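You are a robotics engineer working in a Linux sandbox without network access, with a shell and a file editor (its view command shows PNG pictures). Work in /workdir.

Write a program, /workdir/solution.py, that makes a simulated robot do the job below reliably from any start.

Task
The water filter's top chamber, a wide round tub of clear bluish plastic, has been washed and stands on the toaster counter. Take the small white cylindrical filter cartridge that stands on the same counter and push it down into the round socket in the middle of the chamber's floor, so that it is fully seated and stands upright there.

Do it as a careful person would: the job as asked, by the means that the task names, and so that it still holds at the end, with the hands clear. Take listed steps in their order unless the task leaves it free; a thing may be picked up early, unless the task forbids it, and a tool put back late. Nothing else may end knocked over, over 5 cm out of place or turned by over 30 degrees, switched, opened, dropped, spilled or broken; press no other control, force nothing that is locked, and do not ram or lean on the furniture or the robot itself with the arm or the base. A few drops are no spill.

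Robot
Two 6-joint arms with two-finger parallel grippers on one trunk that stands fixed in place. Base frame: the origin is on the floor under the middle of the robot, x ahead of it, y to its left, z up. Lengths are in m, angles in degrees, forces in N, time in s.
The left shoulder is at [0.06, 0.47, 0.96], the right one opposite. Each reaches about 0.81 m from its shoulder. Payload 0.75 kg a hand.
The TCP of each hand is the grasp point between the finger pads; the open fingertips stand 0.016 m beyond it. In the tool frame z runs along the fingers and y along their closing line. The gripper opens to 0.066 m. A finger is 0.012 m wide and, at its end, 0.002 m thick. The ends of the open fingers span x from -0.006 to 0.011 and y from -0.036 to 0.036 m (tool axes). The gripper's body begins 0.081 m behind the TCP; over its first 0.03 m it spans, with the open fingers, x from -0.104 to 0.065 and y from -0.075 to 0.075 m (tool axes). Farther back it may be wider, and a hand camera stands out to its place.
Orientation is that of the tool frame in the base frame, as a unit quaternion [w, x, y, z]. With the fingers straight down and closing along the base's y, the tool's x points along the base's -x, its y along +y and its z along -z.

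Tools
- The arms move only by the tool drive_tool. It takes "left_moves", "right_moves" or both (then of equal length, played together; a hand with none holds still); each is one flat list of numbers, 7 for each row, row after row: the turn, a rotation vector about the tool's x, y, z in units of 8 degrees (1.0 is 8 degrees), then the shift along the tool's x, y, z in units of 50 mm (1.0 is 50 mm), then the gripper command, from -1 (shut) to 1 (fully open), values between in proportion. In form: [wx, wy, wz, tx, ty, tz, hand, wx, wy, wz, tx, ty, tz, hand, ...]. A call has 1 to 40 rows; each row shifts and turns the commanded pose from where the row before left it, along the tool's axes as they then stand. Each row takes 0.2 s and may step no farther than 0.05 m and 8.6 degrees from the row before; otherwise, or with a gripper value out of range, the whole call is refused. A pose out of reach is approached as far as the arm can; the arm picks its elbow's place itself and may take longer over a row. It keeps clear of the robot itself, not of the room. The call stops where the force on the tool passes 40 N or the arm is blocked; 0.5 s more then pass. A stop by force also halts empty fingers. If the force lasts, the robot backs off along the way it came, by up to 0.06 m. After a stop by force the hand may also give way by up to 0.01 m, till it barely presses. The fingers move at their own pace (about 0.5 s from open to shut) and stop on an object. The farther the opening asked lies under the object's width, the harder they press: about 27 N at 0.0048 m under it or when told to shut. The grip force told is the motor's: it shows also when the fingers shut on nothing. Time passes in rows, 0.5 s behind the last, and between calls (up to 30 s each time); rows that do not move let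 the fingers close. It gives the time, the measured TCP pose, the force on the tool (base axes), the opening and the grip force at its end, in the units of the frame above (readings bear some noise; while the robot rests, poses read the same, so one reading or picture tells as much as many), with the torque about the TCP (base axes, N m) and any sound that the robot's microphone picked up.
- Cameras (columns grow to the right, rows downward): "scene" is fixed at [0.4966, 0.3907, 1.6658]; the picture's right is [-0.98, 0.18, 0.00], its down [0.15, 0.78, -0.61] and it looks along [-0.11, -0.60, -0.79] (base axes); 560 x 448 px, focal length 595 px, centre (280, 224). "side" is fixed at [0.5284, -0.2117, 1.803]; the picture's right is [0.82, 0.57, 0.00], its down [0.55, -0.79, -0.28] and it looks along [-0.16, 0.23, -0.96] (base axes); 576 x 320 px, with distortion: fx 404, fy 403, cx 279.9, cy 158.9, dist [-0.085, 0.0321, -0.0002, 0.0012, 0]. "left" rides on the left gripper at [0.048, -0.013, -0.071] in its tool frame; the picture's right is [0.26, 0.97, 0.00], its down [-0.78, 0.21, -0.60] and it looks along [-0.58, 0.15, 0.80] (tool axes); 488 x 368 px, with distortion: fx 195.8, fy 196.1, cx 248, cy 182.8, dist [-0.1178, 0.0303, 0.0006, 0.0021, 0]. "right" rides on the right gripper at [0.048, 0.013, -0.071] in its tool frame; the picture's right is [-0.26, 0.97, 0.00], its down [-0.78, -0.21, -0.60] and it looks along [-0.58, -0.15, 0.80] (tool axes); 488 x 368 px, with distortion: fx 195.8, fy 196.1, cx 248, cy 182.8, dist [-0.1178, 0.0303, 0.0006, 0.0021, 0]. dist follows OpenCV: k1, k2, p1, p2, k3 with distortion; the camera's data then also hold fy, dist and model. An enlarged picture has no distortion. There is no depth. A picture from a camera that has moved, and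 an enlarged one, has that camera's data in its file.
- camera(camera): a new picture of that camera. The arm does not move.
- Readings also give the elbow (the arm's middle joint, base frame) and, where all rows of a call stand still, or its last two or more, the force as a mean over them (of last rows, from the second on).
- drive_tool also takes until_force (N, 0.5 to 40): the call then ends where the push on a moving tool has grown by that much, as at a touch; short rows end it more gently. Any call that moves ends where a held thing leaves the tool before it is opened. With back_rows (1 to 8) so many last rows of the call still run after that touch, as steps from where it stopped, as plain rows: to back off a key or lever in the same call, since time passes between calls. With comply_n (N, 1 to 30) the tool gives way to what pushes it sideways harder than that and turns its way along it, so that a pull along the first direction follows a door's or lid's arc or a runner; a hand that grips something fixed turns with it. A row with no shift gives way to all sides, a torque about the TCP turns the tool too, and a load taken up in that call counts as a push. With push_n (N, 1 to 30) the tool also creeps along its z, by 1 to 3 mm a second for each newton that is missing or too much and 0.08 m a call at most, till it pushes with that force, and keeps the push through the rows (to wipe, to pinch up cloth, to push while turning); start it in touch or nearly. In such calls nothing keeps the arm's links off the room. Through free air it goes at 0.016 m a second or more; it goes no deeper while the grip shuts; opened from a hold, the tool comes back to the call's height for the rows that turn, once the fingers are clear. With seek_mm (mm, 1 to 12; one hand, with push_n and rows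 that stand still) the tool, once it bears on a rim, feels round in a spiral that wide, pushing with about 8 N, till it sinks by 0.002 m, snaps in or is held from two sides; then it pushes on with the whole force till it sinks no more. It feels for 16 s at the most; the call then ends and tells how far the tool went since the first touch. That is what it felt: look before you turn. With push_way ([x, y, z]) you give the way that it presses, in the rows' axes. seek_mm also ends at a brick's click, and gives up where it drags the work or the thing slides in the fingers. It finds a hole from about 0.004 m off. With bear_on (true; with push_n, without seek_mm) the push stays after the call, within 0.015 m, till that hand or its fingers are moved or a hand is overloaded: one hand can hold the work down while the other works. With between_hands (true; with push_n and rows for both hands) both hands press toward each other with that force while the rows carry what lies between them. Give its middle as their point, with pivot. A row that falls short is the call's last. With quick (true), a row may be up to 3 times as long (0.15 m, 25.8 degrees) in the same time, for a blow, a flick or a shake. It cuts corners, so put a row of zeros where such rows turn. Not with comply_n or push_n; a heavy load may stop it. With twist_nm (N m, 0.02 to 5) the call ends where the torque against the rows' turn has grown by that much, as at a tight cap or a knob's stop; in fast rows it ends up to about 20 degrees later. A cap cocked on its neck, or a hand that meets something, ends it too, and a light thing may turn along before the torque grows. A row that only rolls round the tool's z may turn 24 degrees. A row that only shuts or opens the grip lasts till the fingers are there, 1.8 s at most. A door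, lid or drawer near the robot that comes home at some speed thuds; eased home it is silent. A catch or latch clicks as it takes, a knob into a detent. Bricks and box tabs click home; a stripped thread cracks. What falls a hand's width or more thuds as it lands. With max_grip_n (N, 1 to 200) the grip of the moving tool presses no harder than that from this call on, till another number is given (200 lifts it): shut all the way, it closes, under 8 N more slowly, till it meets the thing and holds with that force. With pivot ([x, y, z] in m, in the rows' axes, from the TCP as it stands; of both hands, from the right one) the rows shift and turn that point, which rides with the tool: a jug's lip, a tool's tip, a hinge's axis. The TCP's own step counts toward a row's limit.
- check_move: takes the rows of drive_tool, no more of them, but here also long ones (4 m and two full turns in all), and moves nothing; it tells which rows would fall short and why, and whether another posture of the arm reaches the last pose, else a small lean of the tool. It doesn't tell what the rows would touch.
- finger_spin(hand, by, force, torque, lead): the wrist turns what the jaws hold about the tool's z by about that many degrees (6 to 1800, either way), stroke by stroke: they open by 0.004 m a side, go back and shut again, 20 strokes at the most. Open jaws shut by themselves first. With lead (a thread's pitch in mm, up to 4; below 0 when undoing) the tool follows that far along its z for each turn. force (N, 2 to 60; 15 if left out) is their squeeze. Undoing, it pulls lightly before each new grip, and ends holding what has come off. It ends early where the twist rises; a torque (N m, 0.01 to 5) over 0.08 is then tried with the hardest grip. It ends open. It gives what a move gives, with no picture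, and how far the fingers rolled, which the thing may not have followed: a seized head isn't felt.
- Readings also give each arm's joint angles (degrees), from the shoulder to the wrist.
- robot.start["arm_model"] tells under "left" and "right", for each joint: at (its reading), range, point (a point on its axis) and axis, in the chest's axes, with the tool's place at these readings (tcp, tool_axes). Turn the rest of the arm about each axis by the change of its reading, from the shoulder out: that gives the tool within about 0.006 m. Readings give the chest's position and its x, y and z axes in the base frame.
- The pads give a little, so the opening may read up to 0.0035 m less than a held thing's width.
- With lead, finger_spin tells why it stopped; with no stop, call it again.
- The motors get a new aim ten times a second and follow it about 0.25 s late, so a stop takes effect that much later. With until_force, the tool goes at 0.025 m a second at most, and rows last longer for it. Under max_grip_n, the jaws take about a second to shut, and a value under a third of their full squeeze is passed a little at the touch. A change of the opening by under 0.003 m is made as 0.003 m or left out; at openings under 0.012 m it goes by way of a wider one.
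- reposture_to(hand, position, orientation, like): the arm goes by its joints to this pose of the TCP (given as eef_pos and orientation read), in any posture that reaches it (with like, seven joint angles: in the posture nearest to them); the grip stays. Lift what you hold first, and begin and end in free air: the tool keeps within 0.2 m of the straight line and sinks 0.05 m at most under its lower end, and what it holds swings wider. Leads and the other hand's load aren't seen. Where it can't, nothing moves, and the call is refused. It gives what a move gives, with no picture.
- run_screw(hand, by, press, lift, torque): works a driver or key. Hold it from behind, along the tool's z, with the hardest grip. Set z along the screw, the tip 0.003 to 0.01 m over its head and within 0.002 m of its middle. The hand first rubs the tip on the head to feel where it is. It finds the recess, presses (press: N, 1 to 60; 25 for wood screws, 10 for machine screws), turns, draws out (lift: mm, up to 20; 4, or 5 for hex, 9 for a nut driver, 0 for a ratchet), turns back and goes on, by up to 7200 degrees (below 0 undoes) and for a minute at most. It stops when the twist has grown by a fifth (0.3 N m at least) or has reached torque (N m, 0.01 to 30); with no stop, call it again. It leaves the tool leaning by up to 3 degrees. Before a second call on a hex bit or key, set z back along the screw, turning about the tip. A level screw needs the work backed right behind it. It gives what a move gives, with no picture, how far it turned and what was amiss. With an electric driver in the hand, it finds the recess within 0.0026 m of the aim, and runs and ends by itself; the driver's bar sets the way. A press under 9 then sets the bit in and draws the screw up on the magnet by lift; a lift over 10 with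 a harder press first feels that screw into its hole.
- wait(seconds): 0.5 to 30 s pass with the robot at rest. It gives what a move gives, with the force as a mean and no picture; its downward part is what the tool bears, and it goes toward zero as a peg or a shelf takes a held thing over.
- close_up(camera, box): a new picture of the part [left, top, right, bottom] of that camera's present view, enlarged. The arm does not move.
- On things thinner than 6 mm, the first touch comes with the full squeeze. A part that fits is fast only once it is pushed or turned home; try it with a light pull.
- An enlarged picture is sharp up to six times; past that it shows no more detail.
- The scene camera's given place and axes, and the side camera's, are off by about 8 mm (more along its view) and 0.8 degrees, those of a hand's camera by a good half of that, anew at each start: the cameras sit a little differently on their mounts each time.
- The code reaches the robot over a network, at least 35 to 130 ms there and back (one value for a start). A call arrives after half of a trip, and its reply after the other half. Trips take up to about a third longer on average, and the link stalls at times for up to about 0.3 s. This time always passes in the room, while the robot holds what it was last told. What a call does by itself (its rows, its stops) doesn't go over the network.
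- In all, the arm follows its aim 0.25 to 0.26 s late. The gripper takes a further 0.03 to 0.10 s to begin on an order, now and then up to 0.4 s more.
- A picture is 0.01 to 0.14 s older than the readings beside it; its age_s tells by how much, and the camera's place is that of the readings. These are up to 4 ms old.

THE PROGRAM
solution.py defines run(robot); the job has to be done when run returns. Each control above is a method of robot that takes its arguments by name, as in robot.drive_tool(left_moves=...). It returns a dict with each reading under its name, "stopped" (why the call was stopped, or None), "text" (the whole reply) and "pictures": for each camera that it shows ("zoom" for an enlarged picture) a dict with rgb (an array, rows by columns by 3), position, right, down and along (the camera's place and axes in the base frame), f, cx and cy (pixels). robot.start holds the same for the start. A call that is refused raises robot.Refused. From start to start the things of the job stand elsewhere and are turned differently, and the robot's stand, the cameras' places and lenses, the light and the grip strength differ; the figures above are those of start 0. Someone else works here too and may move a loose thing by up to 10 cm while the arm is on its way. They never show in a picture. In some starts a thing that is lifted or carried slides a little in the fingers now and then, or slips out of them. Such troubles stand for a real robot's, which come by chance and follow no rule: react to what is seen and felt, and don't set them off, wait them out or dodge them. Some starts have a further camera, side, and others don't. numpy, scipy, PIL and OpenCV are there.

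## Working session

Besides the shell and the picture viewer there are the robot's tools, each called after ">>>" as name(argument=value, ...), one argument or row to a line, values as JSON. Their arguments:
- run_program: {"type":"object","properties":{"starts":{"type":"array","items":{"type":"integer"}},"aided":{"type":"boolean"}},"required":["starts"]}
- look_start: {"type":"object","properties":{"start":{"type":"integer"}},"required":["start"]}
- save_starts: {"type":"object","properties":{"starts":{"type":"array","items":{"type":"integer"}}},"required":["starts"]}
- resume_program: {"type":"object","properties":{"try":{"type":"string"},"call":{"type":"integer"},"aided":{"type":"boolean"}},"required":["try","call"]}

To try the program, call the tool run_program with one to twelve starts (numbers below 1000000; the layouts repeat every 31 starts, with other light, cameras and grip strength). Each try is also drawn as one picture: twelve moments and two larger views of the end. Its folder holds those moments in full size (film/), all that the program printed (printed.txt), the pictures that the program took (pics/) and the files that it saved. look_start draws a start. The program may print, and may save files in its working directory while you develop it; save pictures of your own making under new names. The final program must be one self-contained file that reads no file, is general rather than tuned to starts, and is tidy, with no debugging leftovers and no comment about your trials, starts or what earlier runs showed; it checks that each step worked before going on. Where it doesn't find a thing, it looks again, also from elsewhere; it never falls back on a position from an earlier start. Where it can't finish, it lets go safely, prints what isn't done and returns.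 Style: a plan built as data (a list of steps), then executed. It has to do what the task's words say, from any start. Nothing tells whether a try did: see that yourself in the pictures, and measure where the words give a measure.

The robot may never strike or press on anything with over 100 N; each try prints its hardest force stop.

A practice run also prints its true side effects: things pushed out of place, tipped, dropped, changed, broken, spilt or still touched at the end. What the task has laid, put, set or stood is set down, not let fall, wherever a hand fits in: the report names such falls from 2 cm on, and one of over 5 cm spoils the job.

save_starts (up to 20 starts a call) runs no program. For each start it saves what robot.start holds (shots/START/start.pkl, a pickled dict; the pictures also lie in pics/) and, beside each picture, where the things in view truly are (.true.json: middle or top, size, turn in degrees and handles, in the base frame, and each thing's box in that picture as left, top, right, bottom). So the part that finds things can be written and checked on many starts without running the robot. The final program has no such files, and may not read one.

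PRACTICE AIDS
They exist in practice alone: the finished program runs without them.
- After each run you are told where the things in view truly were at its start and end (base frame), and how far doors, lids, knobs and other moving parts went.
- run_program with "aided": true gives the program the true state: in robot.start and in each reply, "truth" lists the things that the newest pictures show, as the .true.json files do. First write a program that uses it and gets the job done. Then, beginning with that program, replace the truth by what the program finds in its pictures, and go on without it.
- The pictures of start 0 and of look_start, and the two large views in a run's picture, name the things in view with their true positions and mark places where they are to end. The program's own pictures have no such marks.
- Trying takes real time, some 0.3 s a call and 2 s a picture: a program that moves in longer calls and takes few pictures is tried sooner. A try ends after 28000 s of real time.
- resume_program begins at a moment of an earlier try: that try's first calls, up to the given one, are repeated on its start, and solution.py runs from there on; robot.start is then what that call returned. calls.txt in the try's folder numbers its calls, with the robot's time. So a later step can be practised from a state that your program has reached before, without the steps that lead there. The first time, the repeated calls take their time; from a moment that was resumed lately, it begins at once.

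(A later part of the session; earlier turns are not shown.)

```bash
cd /workdir; ls dev runs | head -80; cat dev/vis.py
```

```text
dev:
act.py
base.py
collect.py
dbg.py
exp1.py
exp2.py
exp3.py
meas.py
mont.py
prof.py
prof2.py
prof3.py
reach.py
t1.py
tf.py
tf2.py
ts.py
tt.py
tv.py
vis.py

runs:
002_start0
003_start0
004_start7
005_start7
006_start7
007_start7
008_start7
009_start7
011_start0
011_start13
011_start2
011_start6
012_start7
013_start7
014_start0
014_start1
014_start2
014_start3
014_start6
014_start7
015_start0
015_start1
015_start10
from functools import partial

import cv2
import numpy as np
from scipy.spatial.transform import Rotation

UP = np.array([0.0, 0.0, 1.0])

# Cartridge: (radius, height) of its foot, seal, shoulder, knob base and knob top.
PROFILE = np.array([[0.0197, 0.0], [0.0228, 0.0508], [0.0214, 0.0557],
                    [0.0116, 0.0607], [0.0077, 0.075]])
FACETS = 14
# Finger: (x, distance outward from its pad, z) in the tool frame.
FINGER = np.array([[-0.0225, 0.0057, -0.040], [-0.0019, 0.0, 0.0165], [0.0082, 0.0, 0.0165],
                   [0.0082, 0.0012, 0.0165], [0.019, 0.027, -0.040]])


def turn(vector):
    return Rotation.from_rotvec(vector).as_matrix()


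def unit(v):
    return v / np.maximum(np.linalg.norm(v, axis=-1, keepdims=True), 1e-12)


def circle(radius, height, angles):
    return np.stack(np.broadcast_arrays(radius * np.cos(angles), radius * np.sin(angles), height), -1)


class View:
    """A picture with its camera, and the part of it that the fingers leave free."""

    def __init__(self, picture):
        self.rgb = picture['rgb']
        self.eye = np.array(picture['position'], float)
        self.axes = np.column_stack([picture[k] for k in ('right', 'down', 'along')])
        self.focal = np.array([picture['f'], picture.get('fy', picture['f'])])
        self.middle = np.array([picture['cx'], picture['cy']]) - 0.5
        self.dist = picture.get('dist', np.zeros(5))
        self.log = cv2.GaussianBlur(np.log(self.rgb.astype(np.float32) + 25), (0, 0), 0.9)
        self.free = np.ones(self.rgb.shape[:2], np.float32)

    def project(self, points):
        local = (points - self.eye) @ self.axes
        x, y = np.moveaxis(local[..., :2] / np.maximum(local[..., 2:], 1e-3), -1, 0)
        k1, k2, p1, p2, k3 = self.dist
        r2 = np.minimum(x * x + y * y, 4)
        scale = 1 + r2 * (k1 + r2 * (k2 + r2 * k3))
        bent = [x * scale + 2 * p1 * x * y + p2 * (r2 + 2 * x * x),
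                y * scale + 2 * p2 * x * y + p1 * (r2 + 2 * y * y)]
        return self.middle + self.focal * np.stack(bent, -1)

    def ray(self, pixels):
        lens = np.array([[self.focal[0], 0, self.middle[0]], [0, self.focal[1], self.middle[1]], [0, 0, 1]])
        flat = cv2.undistortPoints(np.reshape(pixels, (-1, 1, 2)).astype(float), lens, np.array(self.dist, float))[:, 0]
        return unit(np.column_stack([flat, np.ones(len(flat))]) @ self.axes.T)


def sample(image, pixels, border=cv2.BORDER_CONSTANT):
    grid = np.clip(pixels, -1e4, 1e4).astype(np.float32).reshape(-1, pixels.shape[-2], 2)
    parts = [cv2.remap(image, grid[i:i + 30000], None, cv2.INTER_LINEAR, borderMode=border)
             for i in range(0, len(grid), 30000)]
    return np.concatenate(parts).reshape(pixels.shape[:-1] + image.shape[2:])


class Edges:
    """Points on the edges of a model, in its own frame.

    tint is the change of colour from inside to outside, or zero where any change counts."""

    def __init__(self):
        self.parts = []

    def add(self, name, starts, ends, inside, tint=(0, 0, 0), weight=1.0, steps=3):
        share = (np.arange(steps)[:, None, None] + 0.5) / steps
        points = (starts + share * (ends - starts)).reshape(-1, 3)
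        count = len(points)
        self.parts.append((points, np.tile(unit(ends - starts), (steps, 1)),
                           np.broadcast_to(inside, (steps, len(starts), 3)).reshape(-1, 3),
                           np.tile(np.array(tint, float), (count, 1)), np.full(count, weight), np.full(count, name)))

    def seen(self, test=None):
        columns = [np.concatenate(column) for column in zip(*self.parts)]
        keep = test(columns[0], columns[5]) if test else slice(None)
        self.points, self.tangent, self.inside, self.tint, self.weight, self.name = (c[keep] for c in columns)
        return self


def cartridge_edges(eye):
    """The edges of the cartridge that show from eye (given in its frame)."""
    angles = np.arange(FACETS) * 2 * np.pi / FACETS
    rings = [circle(radius, height, angles) for radius, height in PROFILE]
    edges = Edges()
    for level, name, tint, weight in ((0, 'foot', (0, 0, 0), 0.7), (1, 'seal', (1, 0.5, 0), 1.0),
                                      (2, 'shoulder', (0, 0, 0), 0.7), (3, 'neck', (0, 0, 0), 0.5),
                                      (4, 'knob', (0, 0, 0), 1.0)):
        edges.add(name, rings[level], np.roll(rings[level], -1, 0), PROFILE[level, 1] * UP, tint, weight)
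    under_seal = circle(PROFILE[2, 0], PROFILE[1, 1] - 0.002, angles)
    for low, high in ((rings[0], under_seal), (rings[3], rings[4])):
        facing = np.sum(np.cross(np.roll(low, -1, 0) - low, high - low) * (eye - low), 1) > 0
        outline = facing != np.roll(facing, 1)
        if outline.any():
            edges.add('side', low[outline], high[outline], high[0, 2] * UP, weight=0.7, steps=6)

    def unhidden(points, names):
        path = points[:, None] + np.geomspace(0.002, 0.08, 30)[:, None] * unit(eye - points)[:, None]
        width = np.interp(path[..., 2], [0, 0.049, *PROFILE[1:, 1]], [PROFILE[0, 0], PROFILE[2, 0], *PROFILE[1:, 0]], 0, 0)
        clear = ~(np.hypot(path[..., 0], path[..., 1]) < 0.972 * width).any(1)
        far_side = np.sum(unit(points[:, :2]) * unit(eye - points)[:, :2], 1) < -0.22 * unit(eye - points)[:, 2]
        return clear & ((names != 'shoulder') | far_side) & ((names != 'seal') | ~far_side)

    return edges.seen(unhidden)


def match_edges(view, edges, place, axes, reach):
    """Looks across each model edge for the picture's edge: its pixel, the normal and a strength."""
    pixels = view.project(place + edges.points @ axes.T)
    along = unit(view.project(place + (edges.points + 1e-4 * edges.tangent) @ axes.T) - pixels)
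    normal = along[:, ::-1] * [1, -1]
    normal *= np.where(np.sum(normal * (pixels - view.project(place + edges.inside @ axes.T)), 1) < 0, -1, 1)[:, None]
    steps = np.arange(-int(reach) - 2, int(reach) + 3)
    line = pixels[:, None] + steps[:, None] * normal[:, None]
    colours = np.mean([sample(view.log, line + k * along[:, None], cv2.BORDER_REPLICATE) for k in (-1.5, 0, 1.5)], 0)
    change = (colours[:, 2:] - colours[:, :-2]) / 2
    signed = np.einsum('nsc,nc->ns', change, unit(edges.tint))
    response = np.where(edges.tint.any(1)[:, None], np.maximum(signed, 0), np.linalg.norm(change, axis=2))
    free = sample(view.free, line) > 0.99
    left, mid, right = response[:, :-2], response[:, 1:-1], response[:, 2:]
    peak = (mid >= left) & (mid > right) & free[:, 2:-2]
    best = np.argmax(peak * np.sqrt(mid) * np.exp(-0.5 * (steps[2:-2] / reach) ** 2), 1)
    left, mid, right, peak = (a[np.arange(len(best)), best] for a in (left, mid, right, peak))
    offset = steps[2:-2][best] + 0.5 * (left - right) / np.minimum(left - 2 * mid + right, -1e-9) * peak
    shown = free[:, len(steps) // 2]
    return pixels + offset[:, None] * normal, normal, mid * peak * shown, shown


class Fit:
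    """The pose of a model that best lays its edges on those of a picture.

    spread is how far the pose may be from the guess: three lengths and three angles (degrees) about pivot."""

    def __init__(self, view, model, place, axes, spread, reaches, pivot=np.zeros(3)):
        spread = np.r_[spread[:3], np.radians(spread[3:])]
        centre = place + axes @ pivot

        def posed(x):
            turned = turn(x[3:] * spread[3:]) @ axes
            return centre + x[:3] * spread[:3] - turned @ pivot, turned

        def misfit(x):
            place, axes = posed(x)
            return np.sum((view.project(place + edges.points @ axes.T) - found) * normal, 1)

        x = np.zeros(6)
        for reach in reaches:
            self.place, self.axes = posed(x)
            edges = model((view.eye - self.place) @ self.axes)
            found, normal, strength, shown = match_edges(view, edges, self.place, self.axes, reach)
            trust = edges.weight * np.minimum(strength / 0.03, 1)
            for _ in range(4):
                error = misfit(x)
                slope = np.column_stack([(misfit(x + 1e-3 * e) - error) / 1e-3 for e in np.eye(6)])
                weight = trust / (1 + (error / (0.35 * reach)) ** 2) / (0.5 * reach) ** 2
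                x -= np.linalg.solve((slope.T * weight) @ slope + np.eye(6), (slope.T * weight) @ error + x)
        self.place, self.axes = posed(x)
        self.up = self.axes[:, 2]
        self.names = edges.name[shown]
        self.hits = ((np.abs(misfit(x)) < 1.2) & (strength > 0.012))[shown]
        self.debug = (edges, found, normal, strength, shown, misfit(x))

    def share(self, *names):
        """The share of the named edges' visible points that lie on an edge of the picture."""
        chosen = np.isin(self.names, names) if names else np.ones(len(self.names), bool)
        return self.hits[chosen].sum() / max(chosen.sum(), 10)


def seal_image(view, width):
    """Bright where a thin dark blue line of about that width (px) runs."""
    size = 2 * int(np.ceil(width + 1.5)) + 1
    kernel = cv2.getStructuringElement(cv2.MORPH_ELLIPSE, (size, size))
    blue = cv2.morphologyEx(view.log[..., 2] - view.log[..., 0], cv2.MORPH_TOPHAT, kernel)
    dark = cv2.morphologyEx(view.log[..., 0], cv2.MORPH_BLACKHAT, kernel)
    return np.sqrt(np.clip(np.minimum(2 * blue, dark) - 0.05, 0, 0.5)) * view.free


def seal_guesses(view, places, count=3):
    """The places (of the foot) that best fit the blue seal of an upright cartridge, with their scores."""
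    distance = np.linalg.norm(places + PROFILE[1, 1] * UP - view.eye, axis=1)
    scale = view.focal[0] / np.median(distance)
    image = cv2.GaussianBlur(seal_image(view, 0.003 * scale), (0, 0), 0.0007 * scale)
    bearing = np.arctan2(*(view.eye - places)[:, 1::-1].T)
    angles = bearing[:, None] + np.radians(np.linspace(-85, 85, 18))
    on, within, beyond = (sample(image, view.project(places[:, None] + circle(radius, PROFILE[1, 1], angles)))
                          for radius in (0.0220, 0.0160, 0.0290))
    score = np.mean(on - 0.5 * (within + beyond), 1)
    guesses = []
    for _ in range(count):
        best = np.argmax(score)
        guesses.append((score[best], places[best]))
        score[np.linalg.norm(places - places[best], axis=1) < 0.03] = -1
    return guesses


def grid(middle, spans, steps):
    lines = [np.arange(-round(s / d), round(s / d) + 1) * d for s, d in zip(spans, steps)]
    return middle + np.stack(np.meshgrid(*lines), -1).reshape(-1, 3)


def tipping(start, end):
    """The least turn that takes the direction start to end."""
    return turn(unit(np.cross(start, end)) * np.arccos(np.clip(start @ end, -1, 1)))


def fit_cartridge(view, guesses, tilt=5.0):
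    """The best fit from these guesses (foot, axis)."""
    def refine(place, axes):
        scale = view.focal[0] / np.linalg.norm(place + PROFILE[1, 1] * axes[:, 2] - view.eye)
        reaches = np.maximum(scale * np.array([0.003, 0.002, 0.0012, 0.0008, 0.0005]), 2)
        return Fit(view, cartridge_edges, place, axes, [0.01, 0.01, 0.01, tilt, tilt, 15], reaches, PROFILE[1, 1] * UP)

    best = max((refine(place, tipping(UP, up)) for place, up in guesses), key=Fit.share)
    spins = np.arange(3) * 2 * np.pi / FACETS / 3
    return max([best] + [refine(best.place, best.axes @ turn(spin * UP)) for spin in spins], key=Fit.share)


def finger_corners(opening, side):
    return FINGER * [1, side, 1] + [0, side * opening / 2, 0]


def finger_edges(opening):
    """The outline of both fingers as the hand's camera sees it, in the tool frame."""
    edges = Edges()
    for side in (-1, 1):
        corners = finger_corners(opening, side)
        inside = np.array([0.003, side * (opening / 2 + 0.001), 0.0])
        for start, end, steps in ((1, 0, 24), (1, 2, 8), (3, 4, 24)):
            edges.add('finger', corners[[start]], corners[[end]], inside, (1, 1, 1), steps=steps)
    return edges.seen()


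def fit_fingers(view, place, axes, opening):
    """The tool's pose as the picture shows it, near the pose that was read."""
    edges = finger_edges(opening)
    scale = view.focal[0] / 0.1
    shifts = grid(place, [0.012] * 3, [0.0012] * 3)
    bright = cv2.GaussianBlur(np.minimum(view.log.mean(2), np.log(130)), (0, 0), 0.0005 * scale)
    across = unit(np.cross(edges.tangent, edges.points - (view.eye - place) @ axes))
    across *= np.sign(np.sum(across * (edges.points - edges.inside), 1))[:, None]
    outside, inside = (sample(bright, view.project(shifts[:, None] + (edges.points + k * across) @ axes.T), cv2.BORDER_REPLICATE)
                       for k in (0.0012, -0.0012))
    guess = shifts[np.argmax(np.mean(outside - inside, 1))]
    return Fit(view, lambda eye: edges, guess, axes, [0.005] * 3 + [0.6] * 3,
               np.maximum(scale * np.array([0.002, 0.001, 0.0005]), 2), (view.eye - guess) @ axes)


# Chamber: (radius, height) of its base, floor, socket (inside and outside) and rim.
TUB = {'base': (0.0945, 0.0), 'floor': (0.0918, 0.001), 'bore': (0.0258, 0.020), 'socket': (0.0286, 0.020),
       'rim': (0.096, 0.090)}


def hide(view, corners):
    """Marks the convex hull of the corners as covered."""
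    outline = cv2.convexHull(np.clip(view.project(corners), -5e3, 5e3).astype(np.int32))
    cv2.fillConvexPoly(view.free, outline, 0)
    cv2.polylines(view.free, [outline], True, 0, 5)


def hide_fingers(view, place, axes, opening):
    for side in (-1, 1):
        corners = finger_corners(opening, side)
        root = np.array([[-0.031, 0.008, -0.062], [0.020, 0.037, -0.062], [0.024, 0.007, -0.040], [0.024, 0.029, -0.040]])
        root = root * [1, side, 1] + [0, side * opening / 2, 0]
        hide(view, place + np.vstack([corners, root[:2]]) @ axes.T)
        hide(view, place + root @ axes.T)


def hide_cartridge(view, place, axes):
    angles = np.arange(FACETS) * 2 * np.pi / FACETS
    hide(view, place + np.vstack([circle(radius, height, angles) for radius, height in PROFILE]) @ axes.T)


def tub_edges(eye):
    """The edges of the chamber that show from eye (given in its frame)."""
    angles = np.arange(96) * 2 * np.pi / 96
    edges = Edges()
    for name, tint, weight, every in (('rim', (-1, 0, 1), 1, 1), ('base', (0, 0, 0), 0.5, 1), ('floor', (0, 0, 0), 1, 1),
                                      ('socket', (-1, -1, -1), 1, 3), ('bore', (1, 1, 1), 1, 3)):
        ring = circle(*TUB[name], angles[::every])
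        across = 1e-4 * np.cross(UP, ring)
        edges.add(name, ring - across, ring + across, TUB[name][1] * UP, -np.array(tint) if name == 'rim' else tint, weight, 1)

    def unhidden(points, names):
        radius, height = TUB['rim']
        beyond = unit(points[:, :2]) @ eye[:2] - radius
        at_rim = points + (eye - points) * ((height - points[:, 2:]) / (eye[2] - points[:, 2:]))
        through_top = np.hypot(*at_rim[:, :2].T) < radius - 0.012
        return np.select([names == 'rim', names == 'base'], [beyond < -0.005, beyond > 0.03], through_top)

    return edges.seen(unhidden)


def tub_guess(view, places):
    """The place (of the base) whose outline best parts blue from not blue, with its score."""
    scale = view.focal[0] / np.median(np.linalg.norm(places - view.eye, axis=1))
    blue = cv2.GaussianBlur(view.log[..., 2] - view.log[..., 0], (0, 0), min(0.002 * scale, 2))
    angles = np.arange(40) * 2 * np.pi / 40
    radius, height = TUB['rim']
    facing = (view.eye - places) @ circle(1, 0, angles).T > radius
    within, beyond = (view.project(places[:, None] + circle(radius * k, height * ~facing, angles)) for k in (0.92, 1.06))
    shown = (sample(view.free, within) > 0.99) & (sample(view.free, beyond) > 0.99)
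    step = np.clip(sample(blue, within) - sample(blue, beyond), -0.12, 0.12) * shown
    score = step.sum(1) / np.sqrt(len(angles) * np.maximum(shown.sum(1), 12)) / 0.12
    return score.max(), places[np.argmax(score)]


def fit_tub(view, place, up=UP, tilt=4.0, reach=0.008):
    scale = view.focal[0] / np.linalg.norm(place + 0.05 * UP - view.eye)
    reaches = np.maximum(scale * np.geomspace(reach, 0.001, 6), 2)
    return Fit(view, tub_edges, place, turn(np.cross(UP, up)), [0.015] * 3 + [tilt, tilt, 1], reaches, TUB['rim'][1] * UP)
```

```bash
cd /workdir; cat dev/act.py
```

```text
SHOULDER = np.array([0.06, 0.47, 0.96])
WRIST = 0.2                             # from the TCP back to the wrist
STRETCH = 0.586                         # farthest from its shoulder that the wrist works well
WORKTOP = 0.91                          # usual height of a counter, where searches begin
PAD = np.array([0.003, 0.0, 0.005])     # middle of the pads in the tool frame
OPEN, SHUT = 1.0, -1.0
SWING = 13.0                            # least angle of the hand off the arm's plane, for the wrist's stops
FLOOR = 0.008                           # height of the socket's floor over the chamber's base
FINGERS_DOWN = np.diag([1.0, -1.0, -1.0])


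class Setback(Exception):
    """A step did not work; the job is made safe, looked over and planned anew."""


def hand_axes(bearing, lean, roll=0.0):
    """Fingers down, then leaning towards the bearing, with the camera on top."""
    return Rotation.from_euler('ZXY', [bearing, roll, -lean], degrees=True).as_matrix() @ FINGERS_DOWN


def ahead(axes):
    """The level direction in which the hand leans."""
    return unit(np.cross(axes[:, 1], -UP))


def hand_outline(opening):
    """Points along the hand's lower edges, in the tool frame."""
    half = opening / 2
    lines = [((-0.003, half + 0.002, 0.016), (-0.027, half + 0.026, -0.048)),
             ((-0.020, half + 0.026, -0.048), (-0.020, half + 0.026, -0.081)),
             ((-0.021, 0.0, -0.081), (-0.021, 0.075, -0.081)),
             ((-0.021, 0.075, -0.081), (-0.021, 0.075, -0.105)),
             ((-0.029, 0.0, -0.092), (-0.029, 0.035, -0.092)),
             ((-0.029, 0.025, -0.102), (-0.104, 0.025, -0.102)),
             ((-0.029, 0.0, -0.102), (-0.104, 0.0, -0.102))]
    points = np.vstack([np.linspace(a, b, 20) for a, b in lines])
    return np.vstack([points, points * [1, -1, 1]])


def headroom(place, axes, tub, margin=0.003, opening=0.066):
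    """How high over the chamber's rim those parts of the hand are that come within margin of its wall."""
    points = place + hand_outline(opening) @ axes.T - tub
    radius, height = TUB['rim']
    at_wall = np.abs(np.hypot(*points[:, :2].T) - radius + 0.002) < 0.002 + margin
    return np.min(points[at_wall, 2] - height, initial=1.0)


class Arm:
    """One arm with its camera. Its poses are the readings, levelled by what the camera has seen."""

    def __init__(self, job, side):
        self.job, self.side = job, side
        self.sign = 1 if side == 'left' else -1
        self.shoulder = SHOULDER * [1, self.sign, 1]
        self.aim = self.reading()[1]
        self.skew = np.eye(3)
        self.mount, self.mount_quality = np.zeros(3), 0.0
        self.grip = OPEN
        self.held = None

    def reading(self):
        w, x, y, z = self.job.reply[self.side + '_orientation']
        return np.array(self.job.reply[self.side + '_eef_pos']), Rotation.from_quat([x, y, z, w]).as_matrix()

    @property
    def place(self):
        return self.reading()[0]

    @property
    def axes(self):
        return self.skew @ self.reading()[1]

    @property
    def opening(self):
        return self.job.reply[self.side + '_gripper_width']

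    def bearing(self, place):
        return np.degrees(np.arctan2(*(place - self.shoulder)[1::-1]))

    def stance(self, place, lean, swing=SWING):
        """The hand's axes for working at a place, swung towards the arm's own side."""
        return hand_axes(self.bearing(place) + self.sign * swing, lean)

    def stretch(self, place, axes):
        return np.linalg.norm(place - WRIST * axes[:, 2] - self.shoulder)

    def drawn_in(self, place, axes, limit=STRETCH - 0.012):
        """The place, moved level towards the shoulder as far as the reach demands."""
        wrist = place - WRIST * axes[:, 2] - self.shoulder
        excess = np.hypot(*wrist[:2]) - np.sqrt(limit ** 2 - wrist[2] ** 2)
        return place - max(excess, 0) * unit(wrist * [1, 1, 0])

    def angles(self, place, axes):
        """Swing (0 to 360, between the wrist's stops), lean and roll of the hand."""
        bearing, roll, pitch = Rotation.from_matrix(axes @ FINGERS_DOWN).as_euler('ZXY', degrees=True)
        return np.array([self.sign * (bearing - self.bearing(place)) % 360, -pitch, roll])

    def drive(self, rows, **options):
        for first in range(0, len(rows), 40):
            moves = [float(x) for row in rows[first:first + 40] for x in row]
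            self.job.reply = self.job.robot.drive_tool(**{self.side + '_moves': moves}, **options)
            if self.job.reply['stopped']:
                self.aim = self.reading()[1]
                return self.job.reply['stopped']

    def move(self, place, axes=None, step=0.03):
        """Commands the way from where the tool is to the pose; the soft joints may stop short of it."""
        axes = self.axes if axes is None else axes
        start, lead = self.place, self.aim @ self.axes.T
        first, last = self.angles(start, self.axes), self.angles(place, axes)
        last[0] = np.clip(last[0], 2, 358)
        sweep = np.abs(last - first).sum() + abs(self.bearing(place) - self.bearing(start))
        count = int(np.ceil(max(np.linalg.norm(place - start) / step, sweep / min(6, 300 * step), 1)))
        rows = []
        for share in np.arange(1, count + 1) / count:
            swing, lean, roll = first + share * (last - first)
            aim = lead @ hand_axes(self.bearing(start + share * (place - start)) + self.sign * swing, lean, roll)
            rows.append([*Rotation.from_matrix(self.aim.T @ aim).as_rotvec(degrees=True) / 8,
                         *self.aim.T @ (place - start) / count / 0.05, self.grip])
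            self.aim = aim
        stopped = self.drive(rows)
        if stopped:
            raise Setback(f'the {self.side} arm was stopped: {stopped}')

    def settle(self, place, axes=None, step=0.02, within=0.003):
        for _ in range(4):
            self.move(place, axes, step)
            if np.linalg.norm(self.place - place) < within:
                break

    def set_grip(self, grip):
        self.grip = grip
        self.drive([[0] * 6 + [grip]] * 2)

    def view(self, around=None, span=0.0):
        """A picture from the hand, enlarged if a place is given, with the fingers masked."""
        place, axes = self.reading()
        if around is None:
            view = View(self.job.robot.camera(camera=self.side)['pictures'][self.side])
        else:
            wide = View(self.job.robot.start['pictures'][self.side])
            eye, gaze = self.job.camera_mounts[self.side]
            wide.eye, wide.axes = place + self.axes @ (eye - self.mount), self.axes @ gaze
            view = self.job.close_up(self.side, wide, around, span)
        view.eye = place + self.skew @ (view.eye - place - axes @ self.mount)
        view.axes = self.skew @ view.axes
        hide_fingers(view, place, self.axes, self.opening)
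        return view

    def find_fingers(self):
        """Measures where the camera truly sits, from the open fingertips in its picture."""
        view = self.view(self.place + 0.008 * self.axes[:, 2], 0.062)
        view.free[:] = 1
        fit = fit_fingers(view, self.place, self.axes, self.opening)
        if fit.share() > max(self.mount_quality, 0.6):
            self.mount, self.mount_quality = self.mount + self.axes.T @ (fit.place - self.place), fit.share()

    def level(self, fit):
        """Takes the fitted thing as standing upright, corrects the readings by it and gives its place."""
        correction = tipping(fit.up, UP)
        self.skew = correction @ self.skew
        return self.place + correction @ (fit.place - self.place)


class Job:
    def __init__(self, robot):
        self.robot, self.reply = robot, robot.start
        self.arms = [Arm(self, 'right'), Arm(self, 'left')]
        self.camera_mounts = {}
        for arm in self.arms:
            view = View(robot.start['pictures'][arm.side])
            self.camera_mounts[arm.side] = (view.eye - arm.place) @ arm.axes, arm.axes.T @ view.axes
        self.tub = self.cartridge = None

    def close_up(self, camera, view, around, span):
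        """An enlarged picture that reaches span (m) to either side of a place."""
        size = np.array(view.rgb.shape[1::-1])
        half = size / size[0] * np.clip(view.focal[0] * span / np.linalg.norm(around - view.eye), size[0] / 12, size[0] / 2)
        middle = np.clip(view.project(around), half, size - half)
        box = [int(x) for x in np.r_[middle - half, middle + half]]
        return View(self.robot.close_up(camera=camera, box=box)['pictures']['zoom'])

    # Looking

    def search_tub(self, view, places):
        score, place = tub_guess(view, places)
        fit = fit_tub(view, tub_guess(view, grid(place, [0.012, 0.012, 0.024], [0.003, 0.003, 0.004]))[1])
        return fit if score > 0.3 and fit.share('rim') > 0.7 and fit.share('rim', 'floor', 'base') > 0.55 else None

    def match_cartridge(self, view, place, span, depth):
        """The upright cartridge within span of a place, and within depth of its height."""
        step = 0.0015
        levels = np.arange(-depth, depth + 1e-6, 0.008)
        guesses = [seal_guesses(view, grid(place + level * UP, [span, span, 0], [step] * 3), 1)[0] for level in levels]
        fit = fit_cartridge(view, [(place, UP)] + [(guess, UP) for _, guess in guesses])
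        return fit if fit.share() > 0.6 and fit.share('seal') > 0.6 and fit.up[2] > np.cos(np.radians(12)) else None

    def search_cartridge(self, view, places, enlarge):
        pixels = view.project(places + 0.05 * UP)
        places = places[(pixels > 0).all(1) & (pixels < view.rgb.shape[1::-1]).all(1)]
        for _, guess in seal_guesses(view, places, 5) if len(places) else []:
            fit = self.match_cartridge(enlarge(guess + 0.04 * UP, 0.08), guess, 0.03, 0.024)
            if fit:
                return fit

    def look_from_room(self):
        worktop = np.array([0.62, 0.0, WORKTOP])
        for camera in ('scene', 'side'):
            if camera in self.robot.start['pictures'] and (self.tub is None or self.cartridge is None):
                view = View(self.robot.camera(camera=camera)['pictures'][camera])
                if self.tub is None and (fit := self.search_tub(view, grid(worktop, [0.3, 0.55, 0], [0.008] * 3))):
                    self.tub = np.r_[fit.place[:2], WORKTOP]
                if self.cartridge is None and (fit := self.search_cartridge(
                        view, grid(worktop, [0.3, 0.55, 0], [0.002] * 3), partial(self.close_up, camera, view))):
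                    self.cartridge = np.r_[fit.place[:2], WORKTOP]

    def see_tub(self, arm, middle, span):
        view = arm.view()
        if arm.held:
            foot, axis = self.held_pose(arm)
            hide_cartridge(view, foot, tipping(UP, axis))
        fit = self.search_tub(view, grid(middle, [span, span, 0.012], [0.005, 0.005, 0.012]))
        if fit:
            self.tub = arm.level(fit)
        return fit

    def see_cartridge(self, arm, middle, span):
        """Looks closely at a place, then all round it; gives how far from it the cartridge stands."""
        fit = self.match_cartridge(arm.view(middle + 0.045 * UP, 0.07), middle, 0.02, 0.016)
        if not fit and span:
            fit = self.search_cartridge(arm.view(), grid(middle, [span, span, 0], [0.002] * 3), arm.view)
        if not fit:
            return None
        self.cartridge = arm.level(fit)
        return np.linalg.norm(self.cartridge - middle)

    def held_pose(self, arm):
        foot, axis = arm.held
        return arm.place + arm.axes @ foot, arm.axes @ axis

    def see_held(self, arm):
        """Checks that the cartridge is still in the fingers and measures how it sits there."""
        if arm.opening < 0.034:
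            arm.held = self.cartridge = None
            raise Setback('the cartridge is not in the fingers')
        foot, axis = self.held_pose(arm)
        view = arm.view(foot + PROFILE[2, 1] * axis, 0.045)
        fit = fit_cartridge(view, [(foot, axis)], 3.0)
        if fit.share() < 0.7:
            pad = arm.place + arm.axes @ PAD
            swings = [turn(np.radians(angle) * arm.axes[:, 1]) for angle in range(-18, 19, 6)]
            fit = fit_cartridge(view, [(pad + swing @ (foot - pad) - slide * UP, swing @ axis)
                                       for swing in swings for slide in (-0.006, 0, 0.006, 0.012)])
        if fit.share() < 0.5:
            raise Setback('the cartridge is not seen in the fingers')
        arm.held = (fit.place - arm.place) @ arm.axes, fit.up @ arm.axes

    # Steps

    def look_over(self, arm, place):
        axes = arm.stance(place, 58)
        arm.move(arm.drawn_in(place - 0.17 * ahead(axes) + 0.23 * UP, axes, 0.55), axes)

    def park(self, arm):
        home = np.array([0.29, arm.sign * 0.45, 1.16])
        swing, lean, _ = arm.angles(arm.place, arm.axes)
        if abs(arm.place[1]) < 0.4 or arm.place[0] > 0.42:
            arm.move(home, arm.axes if abs(lean) < 10 else arm.stance(home, lean, max(swing, 25)), 0.04)

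    def bring_up(self, arm):
        for other in self.arms:
            if other is not arm:
                self.park(other)
        if arm.angles(arm.place, arm.axes)[0] > 90:
            ready = np.array([0.30, arm.sign * 0.33, 1.17])
            arm.move(ready, arm.stance(ready, 0, 25), 0.04)
            arm.move(ready + 0.06 * UP, arm.stance(ready, 30, 25))

    def survey(self):
        self.look_from_room()
        if self.tub is None or self.cartridge is None:
            for arm in self.arms:
                self.park(arm)
            self.look_from_room()
        for arm in self.arms:
            for sideways in (0.1, 0.35, -0.05):
                if self.tub is None or self.cartridge is None:
                    spot = np.array([0.6, arm.sign * sideways, WORKTOP])
                    self.bring_up(arm)
                    self.look_over(arm, spot)
                    if self.tub is None:
                        self.see_tub(arm, spot, 0.25)
                    if self.cartridge is None:
                        self.see_cartridge(arm, spot, 0.3)
        if self.tub is None or self.cartridge is None:
            raise Setback('the %s was not found' % ('chamber' if self.tub is None else 'cartridge'))
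        arm = min(self.arms, key=lambda arm: np.linalg.norm(self.cartridge - arm.shoulder))
        self.bring_up(arm)
        self.look_over(arm, self.tub)
        arm.find_fingers()
        if not self.see_tub(arm, self.tub, 0.12):
            self.tub = None
            raise Setback('the chamber is not where it was seen')

    def grasp_stance(self, arm, foot, lean, height):
        """The best stance for the cartridge at a place on the counter, as (merit, axes), or None."""
        options = []
        for swing in np.arange(SWING, 60, 4):
            axes = arm.stance(foot, lean, swing)
            place = foot + height * UP - axes @ PAD
            gaps = [gap for gap in (0.006, 0.012, 0.02) if headroom(place, axes, self.tub, gap) > gap / 2]
            if gaps and arm.stretch(place + 0.02 * UP, axes) < STRETCH:
                options.append((gaps[-1] - 0.0003 * abs(arm.bearing(foot) + arm.sign * swing), axes))
        return max(options, key=lambda option: option[0], default=None)

    def pick(self, arm, lean, height):
        stations = [(0.09, 0.17), (0.05, 0.12), (0.02, 0.095), (0.005, height + 0.022)]
        station = 0
        for _ in range(16):
            stance = self.grasp_stance(arm, self.cartridge, lean, height)
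            if stance is None:
                raise Setback('the cartridge cannot be taken as planned')
            if station == 0:
                axes = stance[1]
            back, up = stations[station]
            arm.move(arm.drawn_in(self.cartridge - back * ahead(axes) + up * UP - axes @ PAD, axes, STRETCH), axes,
                     0.03 if station == 0 else 0.012)
            if arm.mount_quality < 0.9:
                arm.find_fingers()
            off = self.see_cartridge(arm, self.cartridge, 0.16)
            if off is None and station == 0:
                self.cartridge = None
                raise Setback('the cartridge is not where it was seen')
            if off is None or off > 0.015:
                if station > 1:
                    arm.settle(arm.place + 0.05 * UP, within=0.015)
                station = 0
            elif (station := station + 1) == len(stations):
                break
        else:
            raise Setback('the cartridge does not keep still')
        for _ in range(6):
            arm.move(self.cartridge + height * UP - axes @ PAD, axes, 0.008)
            off = self.see_cartridge(arm, self.cartridge, 0)
            if off is None or off > 0.01:
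                raise Setback('the cartridge moved between the fingers')
            miss = self.cartridge + height * UP - arm.place - arm.axes @ PAD
            if np.abs(miss).max() < 0.0015:
                break
        arm.held = (self.cartridge - arm.place) @ arm.axes, UP @ arm.axes
        arm.set_grip(SHUT)
        self.see_held(arm)

    def lift(self, arm, height):
        for rise in (0.025, height):
            foot, _ = self.held_pose(arm)
            goal = arm.place + (self.cartridge[2] + rise - foot[2]) * UP
            arm.settle(arm.drawn_in(goal, arm.axes, STRETCH), arm.axes, 0.012, 0.008)
            self.see_held(arm)

    def bring_foot(self, arm, place, step, swing=SWING):
        """Moves the held cartridge, upright, so that its foot comes to the place."""
        foot, axis = arm.held
        upright = tipping(arm.axes @ axis, UP) @ arm.axes
        axes = turn(np.radians(arm.sign * (swing - arm.angles(place, upright)[0])) * UP) @ upright
        arm.move(arm.drawn_in(place - axes @ foot, axes, STRETCH + 0.01), axes, step)
        self.see_held(arm)

    def carry_over(self, arm):
        for _ in range(5):
            tub = self.tub
            way = ahead(arm.stance(tub, 45))
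            self.bring_foot(arm, tub - 0.15 * way + 0.13 * UP, 0.015)
            if not self.see_tub(arm, tub, 0.12):
                raise Setback('the chamber is not seen')
            if np.linalg.norm(self.tub - tub) < 0.008:
                return
        raise Setback('the chamber does not keep still')

    def track_tub(self, arm):
        view = arm.view()
        foot, axis = self.held_pose(arm)
        hide_cartridge(view, foot, tipping(UP, axis))
        fit = fit_tub(view, self.tub, tilt=1.5)
        if fit.share('rim') < 0.7 or fit.share('floor') < 0.4:
            raise Setback('the chamber is not where it was seen')
        self.tub = arm.level(fit)
        return self.held_pose(arm)[0] - self.tub

    def insert(self, arm):
        way = ahead(arm.stance(self.tub, 45))
        for back, up in ((0.09, 0.118), (0.05, 0.112), (0.025, 0.07), (0.005, 0.04)):
            self.bring_foot(arm, self.tub - back * way + up * UP, 0.008)
            self.track_tub(arm)
        for _ in range(8):
            self.bring_foot(arm, self.tub + (TUB['socket'][1] + 0.007) * UP, 0.004)
            foot = self.track_tub(arm)
            if np.hypot(*foot[:2]) < 0.0012:
                break
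        for _ in range(3):
            self.bring_foot(arm, self.tub + (FLOOR - 0.002) * UP, 0.004)
            foot = self.track_tub(arm)
            if foot[2] < FLOOR + 0.002:
                return
        raise Setback('the cartridge did not go into the socket')

    def press(self, arm):
        down = arm.aim.T @ -UP
        rows = 20
        arm.drive([[0, 0, 0, *down * 0.003 / 0.05, SHUT]] * rows)
        self.see_held(arm)
        self.track_tub(arm)
        arm.drive([[0, 0, 0, *-down * 0.003 / 0.05, SHUT]] * (rows + 2))
        self.see_held(arm)
        self.track_tub(arm)

    def release(self, arm):
        self.cartridge = self.held_pose(arm)[0]
        arm.set_grip(OPEN)
        arm.held = None
        axes = arm.axes
        arm.settle(arm.drawn_in(arm.place + 0.055 * UP, axes, STRETCH + 0.008), axes, 0.008, 0.01)
        arm.settle(arm.drawn_in(arm.place + 0.05 * UP - 0.04 * ahead(axes), axes), axes, 0.012, 0.01)

    def verify(self, arm):
        self.see_tub(arm, self.tub, 0.03)
        self.see_cartridge(arm, self.cartridge, 0)
```

```bash
cd /workdir; cat dev/exp3.py; cat dev/dbg.py; cat dev/tv.py
```

```text
def run(robot):
    job = Job(robot)
    job.survey()
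    arm = job.arms[0]
    far = np.linalg.norm((job.tub - arm.shoulder)[:2]) > 0.71
    job.pick(arm, 55 if far else 45, 0.036 if far else 0.046)
    job.lift(arm, 0.125)
    job.carry_over(arm)
    try: job.insert(arm)
    except Setback as e: print(e)
    if not far and job.cartridge[0] > 0.54: job.press(arm)
    job.release(arm)
    job.verify(arm)
    job.park(arm)


# ---- development wrapper
import pickle, traceback
np.set_printoptions(precision=1, suppress=True, linewidth=220)
DATA = []
LOG = open('log.txt', 'w')
def log(*a): print(*a, file=LOG, flush=True)
STATE = {'truth': {}, 'job': None, 'tag': ''}
class Spy:
    def __init__(s, robot): s.r = robot; s.start = robot.start; s.Refused = robot.Refused
    def __getattr__(s, name):
        def call(**kw):
            r = getattr(s.r, name)(**kw)
            t = r.get('truth') or []
            if isinstance(t, dict): t = t.get('things', [])
            for x in t: STATE['truth'][x['name']] = x
            if name in ('camera', 'close_up'):
                j = STATE['job']; arm = [a for a in j.arms if a.side == kw['camera']]
                DATA.append(dict(tag=STATE['tag'], cam=kw['camera'], box=kw.get('box'), pic=list(r['pictures'].values())[0], truth=t, time=j.reply['time'],
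                    arm=arm and dict(read=arm[0].reading(), skew=arm[0].skew, mount=arm[0].mount, w=arm[0].opening, held=arm[0].held), tub=j.tub, cart=j.cartridge))
            return r
        return call
def wrap(cls, name, after):
    f = getattr(cls, name)
    def g(self, *a, **k):
        old = STATE['tag']; STATE['tag'] = (old + '/' + name) if cls is Job else old
        try: out = f(self, *a, **k)
        finally: STATE['tag'] = old
        after(self, out, *a, **k); return out
    setattr(cls, name, g)
def tr(name):
    x = STATE['truth'].get(name)
    return np.array(x['centre']) * 1e3 if x else np.zeros(3), x['tilt'] if x else -1
def trs():
    c, t = tr('new filter cartridge'); k, _ = tr('filter top chamber')
    return 'TRUE c %s tilt %s c-k %s' % (c, t, c - k + [0, 0, 45 - 37])
def d_drive(a, out, rows, **k):
    r = a.job.reply
    log('  drive %s n%d t%.1f' % (a.side[0], len(rows), r['time']), a.place * 1e3, a.angles(a.place, a.axes), 'D%.0f' % (1e3 * a.stretch(*a.reading())), 'F', r[a.side + '_contact_force'], 'w%.1f' % (a.opening * 1e3), 'q', np.round(r[a.side + '_joint angles'])[4:], out or '', [l for l in r['text'].split('\n') if 'sound' in l or 'hear' in l] or '', k or '')
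wrap(Arm, 'drive', d_drive)
wrap(Arm, 'find_fingers', lambda a, o: log('  fingers', a.mount * 1e3, '%.2f' % a.mount_quality))
LAST = {}
def spyfit(name):
    f = globals()[name]
    def g(*a, **k):
        out = f(*a, **k); LAST[name] = out
        if DATA: DATA[-1].setdefault('fits', []).append((name, out.place, out.axes, out.share(), a[0].eye, a[0].axes))
        return out
    globals()[name] = g
spyfit('fit_tub'); spyfit('fit_cartridge')
def shares(n): f = LAST[n]; return ' '.join('%s%.2f' % (k[:2], f.share(k)) for k in dict.fromkeys(f.names)) + ' all%.2f' % f.share()
sk = lambda a: Rotation.from_matrix(a.skew).as_rotvec(degrees=True)[:2]
wrap(Job, 'see_tub', lambda j, o, a, *x: log('see_tub', o and j.tub * 1e3, sk(a), shares('fit_tub'), 'TRUE', tr('filter top chamber')[0]))
wrap(Job, 'see_cartridge', lambda j, o, a, *x: log('see_cart', o is not None and j.cartridge * 1e3, sk(a), shares('fit_cartridge'), trs()))
def d_held(j, o, a):
    foot, axis = a.held; d = PAD - foot; h = d @ axis
    log('held h%.1f' % (h * 1e3), (d - h * axis) * 1e3, 'lean %.1f roll %.1f' % (np.degrees(np.arctan2(axis[0], -axis[2])), np.degrees(axis[1])), shares('fit_cartridge'), trs())
wrap(Job, 'see_held', d_held)
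wrap(Job, 'track_tub', lambda j, o, a: log('track foot', o * 1e3, 'tub', j.tub * 1e3, sk(a), 'gap %.1f' % (1e3 * headroom(a.place, a.axes, j.tub, 0.002, a.opening)), shares('fit_tub'), trs()))
wrap(Job, 'look_from_room', lambda j, o: log('room', j.tub is not None and j.tub * 1e3, j.cartridge is not None and j.cartridge * 1e3))
for n in STEPS if 'STEPS' in globals() else ('survey', 'pick', 'lift', 'carry_over', 'insert', 'press', 'release', 'verify'):
    wrap(Job, n, lambda j, o, *a, n=n: log('== done', n, 't', j.reply['time']))
_init = Job.__init__
def init(self, robot): STATE['job'] = self; _init(self, robot)
Job.__init__ = init
_run = run
def run(robot):
    try: _run(Spy(robot))
    except Exception: log(traceback.format_exc()); print(traceback.format_exc()[-400:])
    finally: pickle.dump(DATA, open('data.pkl', 'wb'))
import sys,pickle,time;sys.path.insert(0,'dev')
from vis import *
from base import truth,quat
np.set_printoptions(precision=1,suppress=True,linewidth=200)
def overlay(view,fits,k=2,crop=None):
    im=cv2.resize(view.rgb,None,fx=k,fy=k,interpolation=cv2.INTER_CUBIC)
    for f in fits:
        e,found,n,st,sh,err=f.debug
        uv=(view.project(f.place+e.points@f.axes.T)+0.5)*k
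        for q,s,h in zip(uv,sh,(np.abs(err)<1.2)&(st>0.012)):
            if s: cv2.circle(im,(int(q[0]),int(q[1])),1,(0,255,0) if h else (255,0,0),-1)
    if crop:
        c=uv.mean(0).astype(int);im=np.pad(im,((crop,crop),(crop,crop),(0,0)));c=np.clip(c,0,[im.shape[1]-2*crop,im.shape[0]-2*crop]);im=im[c[1]:c[1]+2*crop,c[0]:c[0]+2*crop]
    return im
def sheet(ims,cols,out='m.png',w=None):
    if w: ims=[cv2.resize(i,(w,int(w*i.shape[0]/i.shape[1])),interpolation=cv2.INTER_AREA) for i in ims]
    H=max(i.shape[0] for i in ims);W=max(i.shape[1] for i in ims);ims=[np.pad(i,((0,H-i.shape[0]),(0,W-i.shape[1]),(0,0))) for i in ims]
    while len(ims)%cols: ims.append(ims[0]*0)
    cv2.imwrite(out,np.vstack([np.hstack(ims[i:i+cols]) for i in range(0,len(ims),cols)])[...,::-1])
if __name__=='__main__':
    ims=[]
    for s in (0,2,6,13):
        D=pickle.load(open('runs/011_start%d/data.pkl'%s,'rb'))
        for x in D['shots']:
            if x['tag'] not in ('far','near','close','at'): continue
            v=View(x['pic']);c=np.array(truth(x,'new filter cartridge')['centre']);c[2]=0.91;t=time.time()
            g=seal_guesses(v,grid(c,[0.04,0.04,0.018],[0.002,0.002,0.006]))
            f=fit_cartridge(v,g[0][1])
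            print(s,x['tag'],'zoom' if x['box'] else '    ',['%.2f'%a for a,b in g],(g[0][1]-c)*1e3,(f.place+0.05*f.up-c-0.05*UP)*1e3,np.degrees(f.up[:2]),'%.2f %.2f %.2f %.2f'%(f.share(),f.share('seal'),f.share('knob'),time.time()-t))
            if x['box']: ims.append(overlay(v,[f],2,180 ))
    sheet(ims,4)
```

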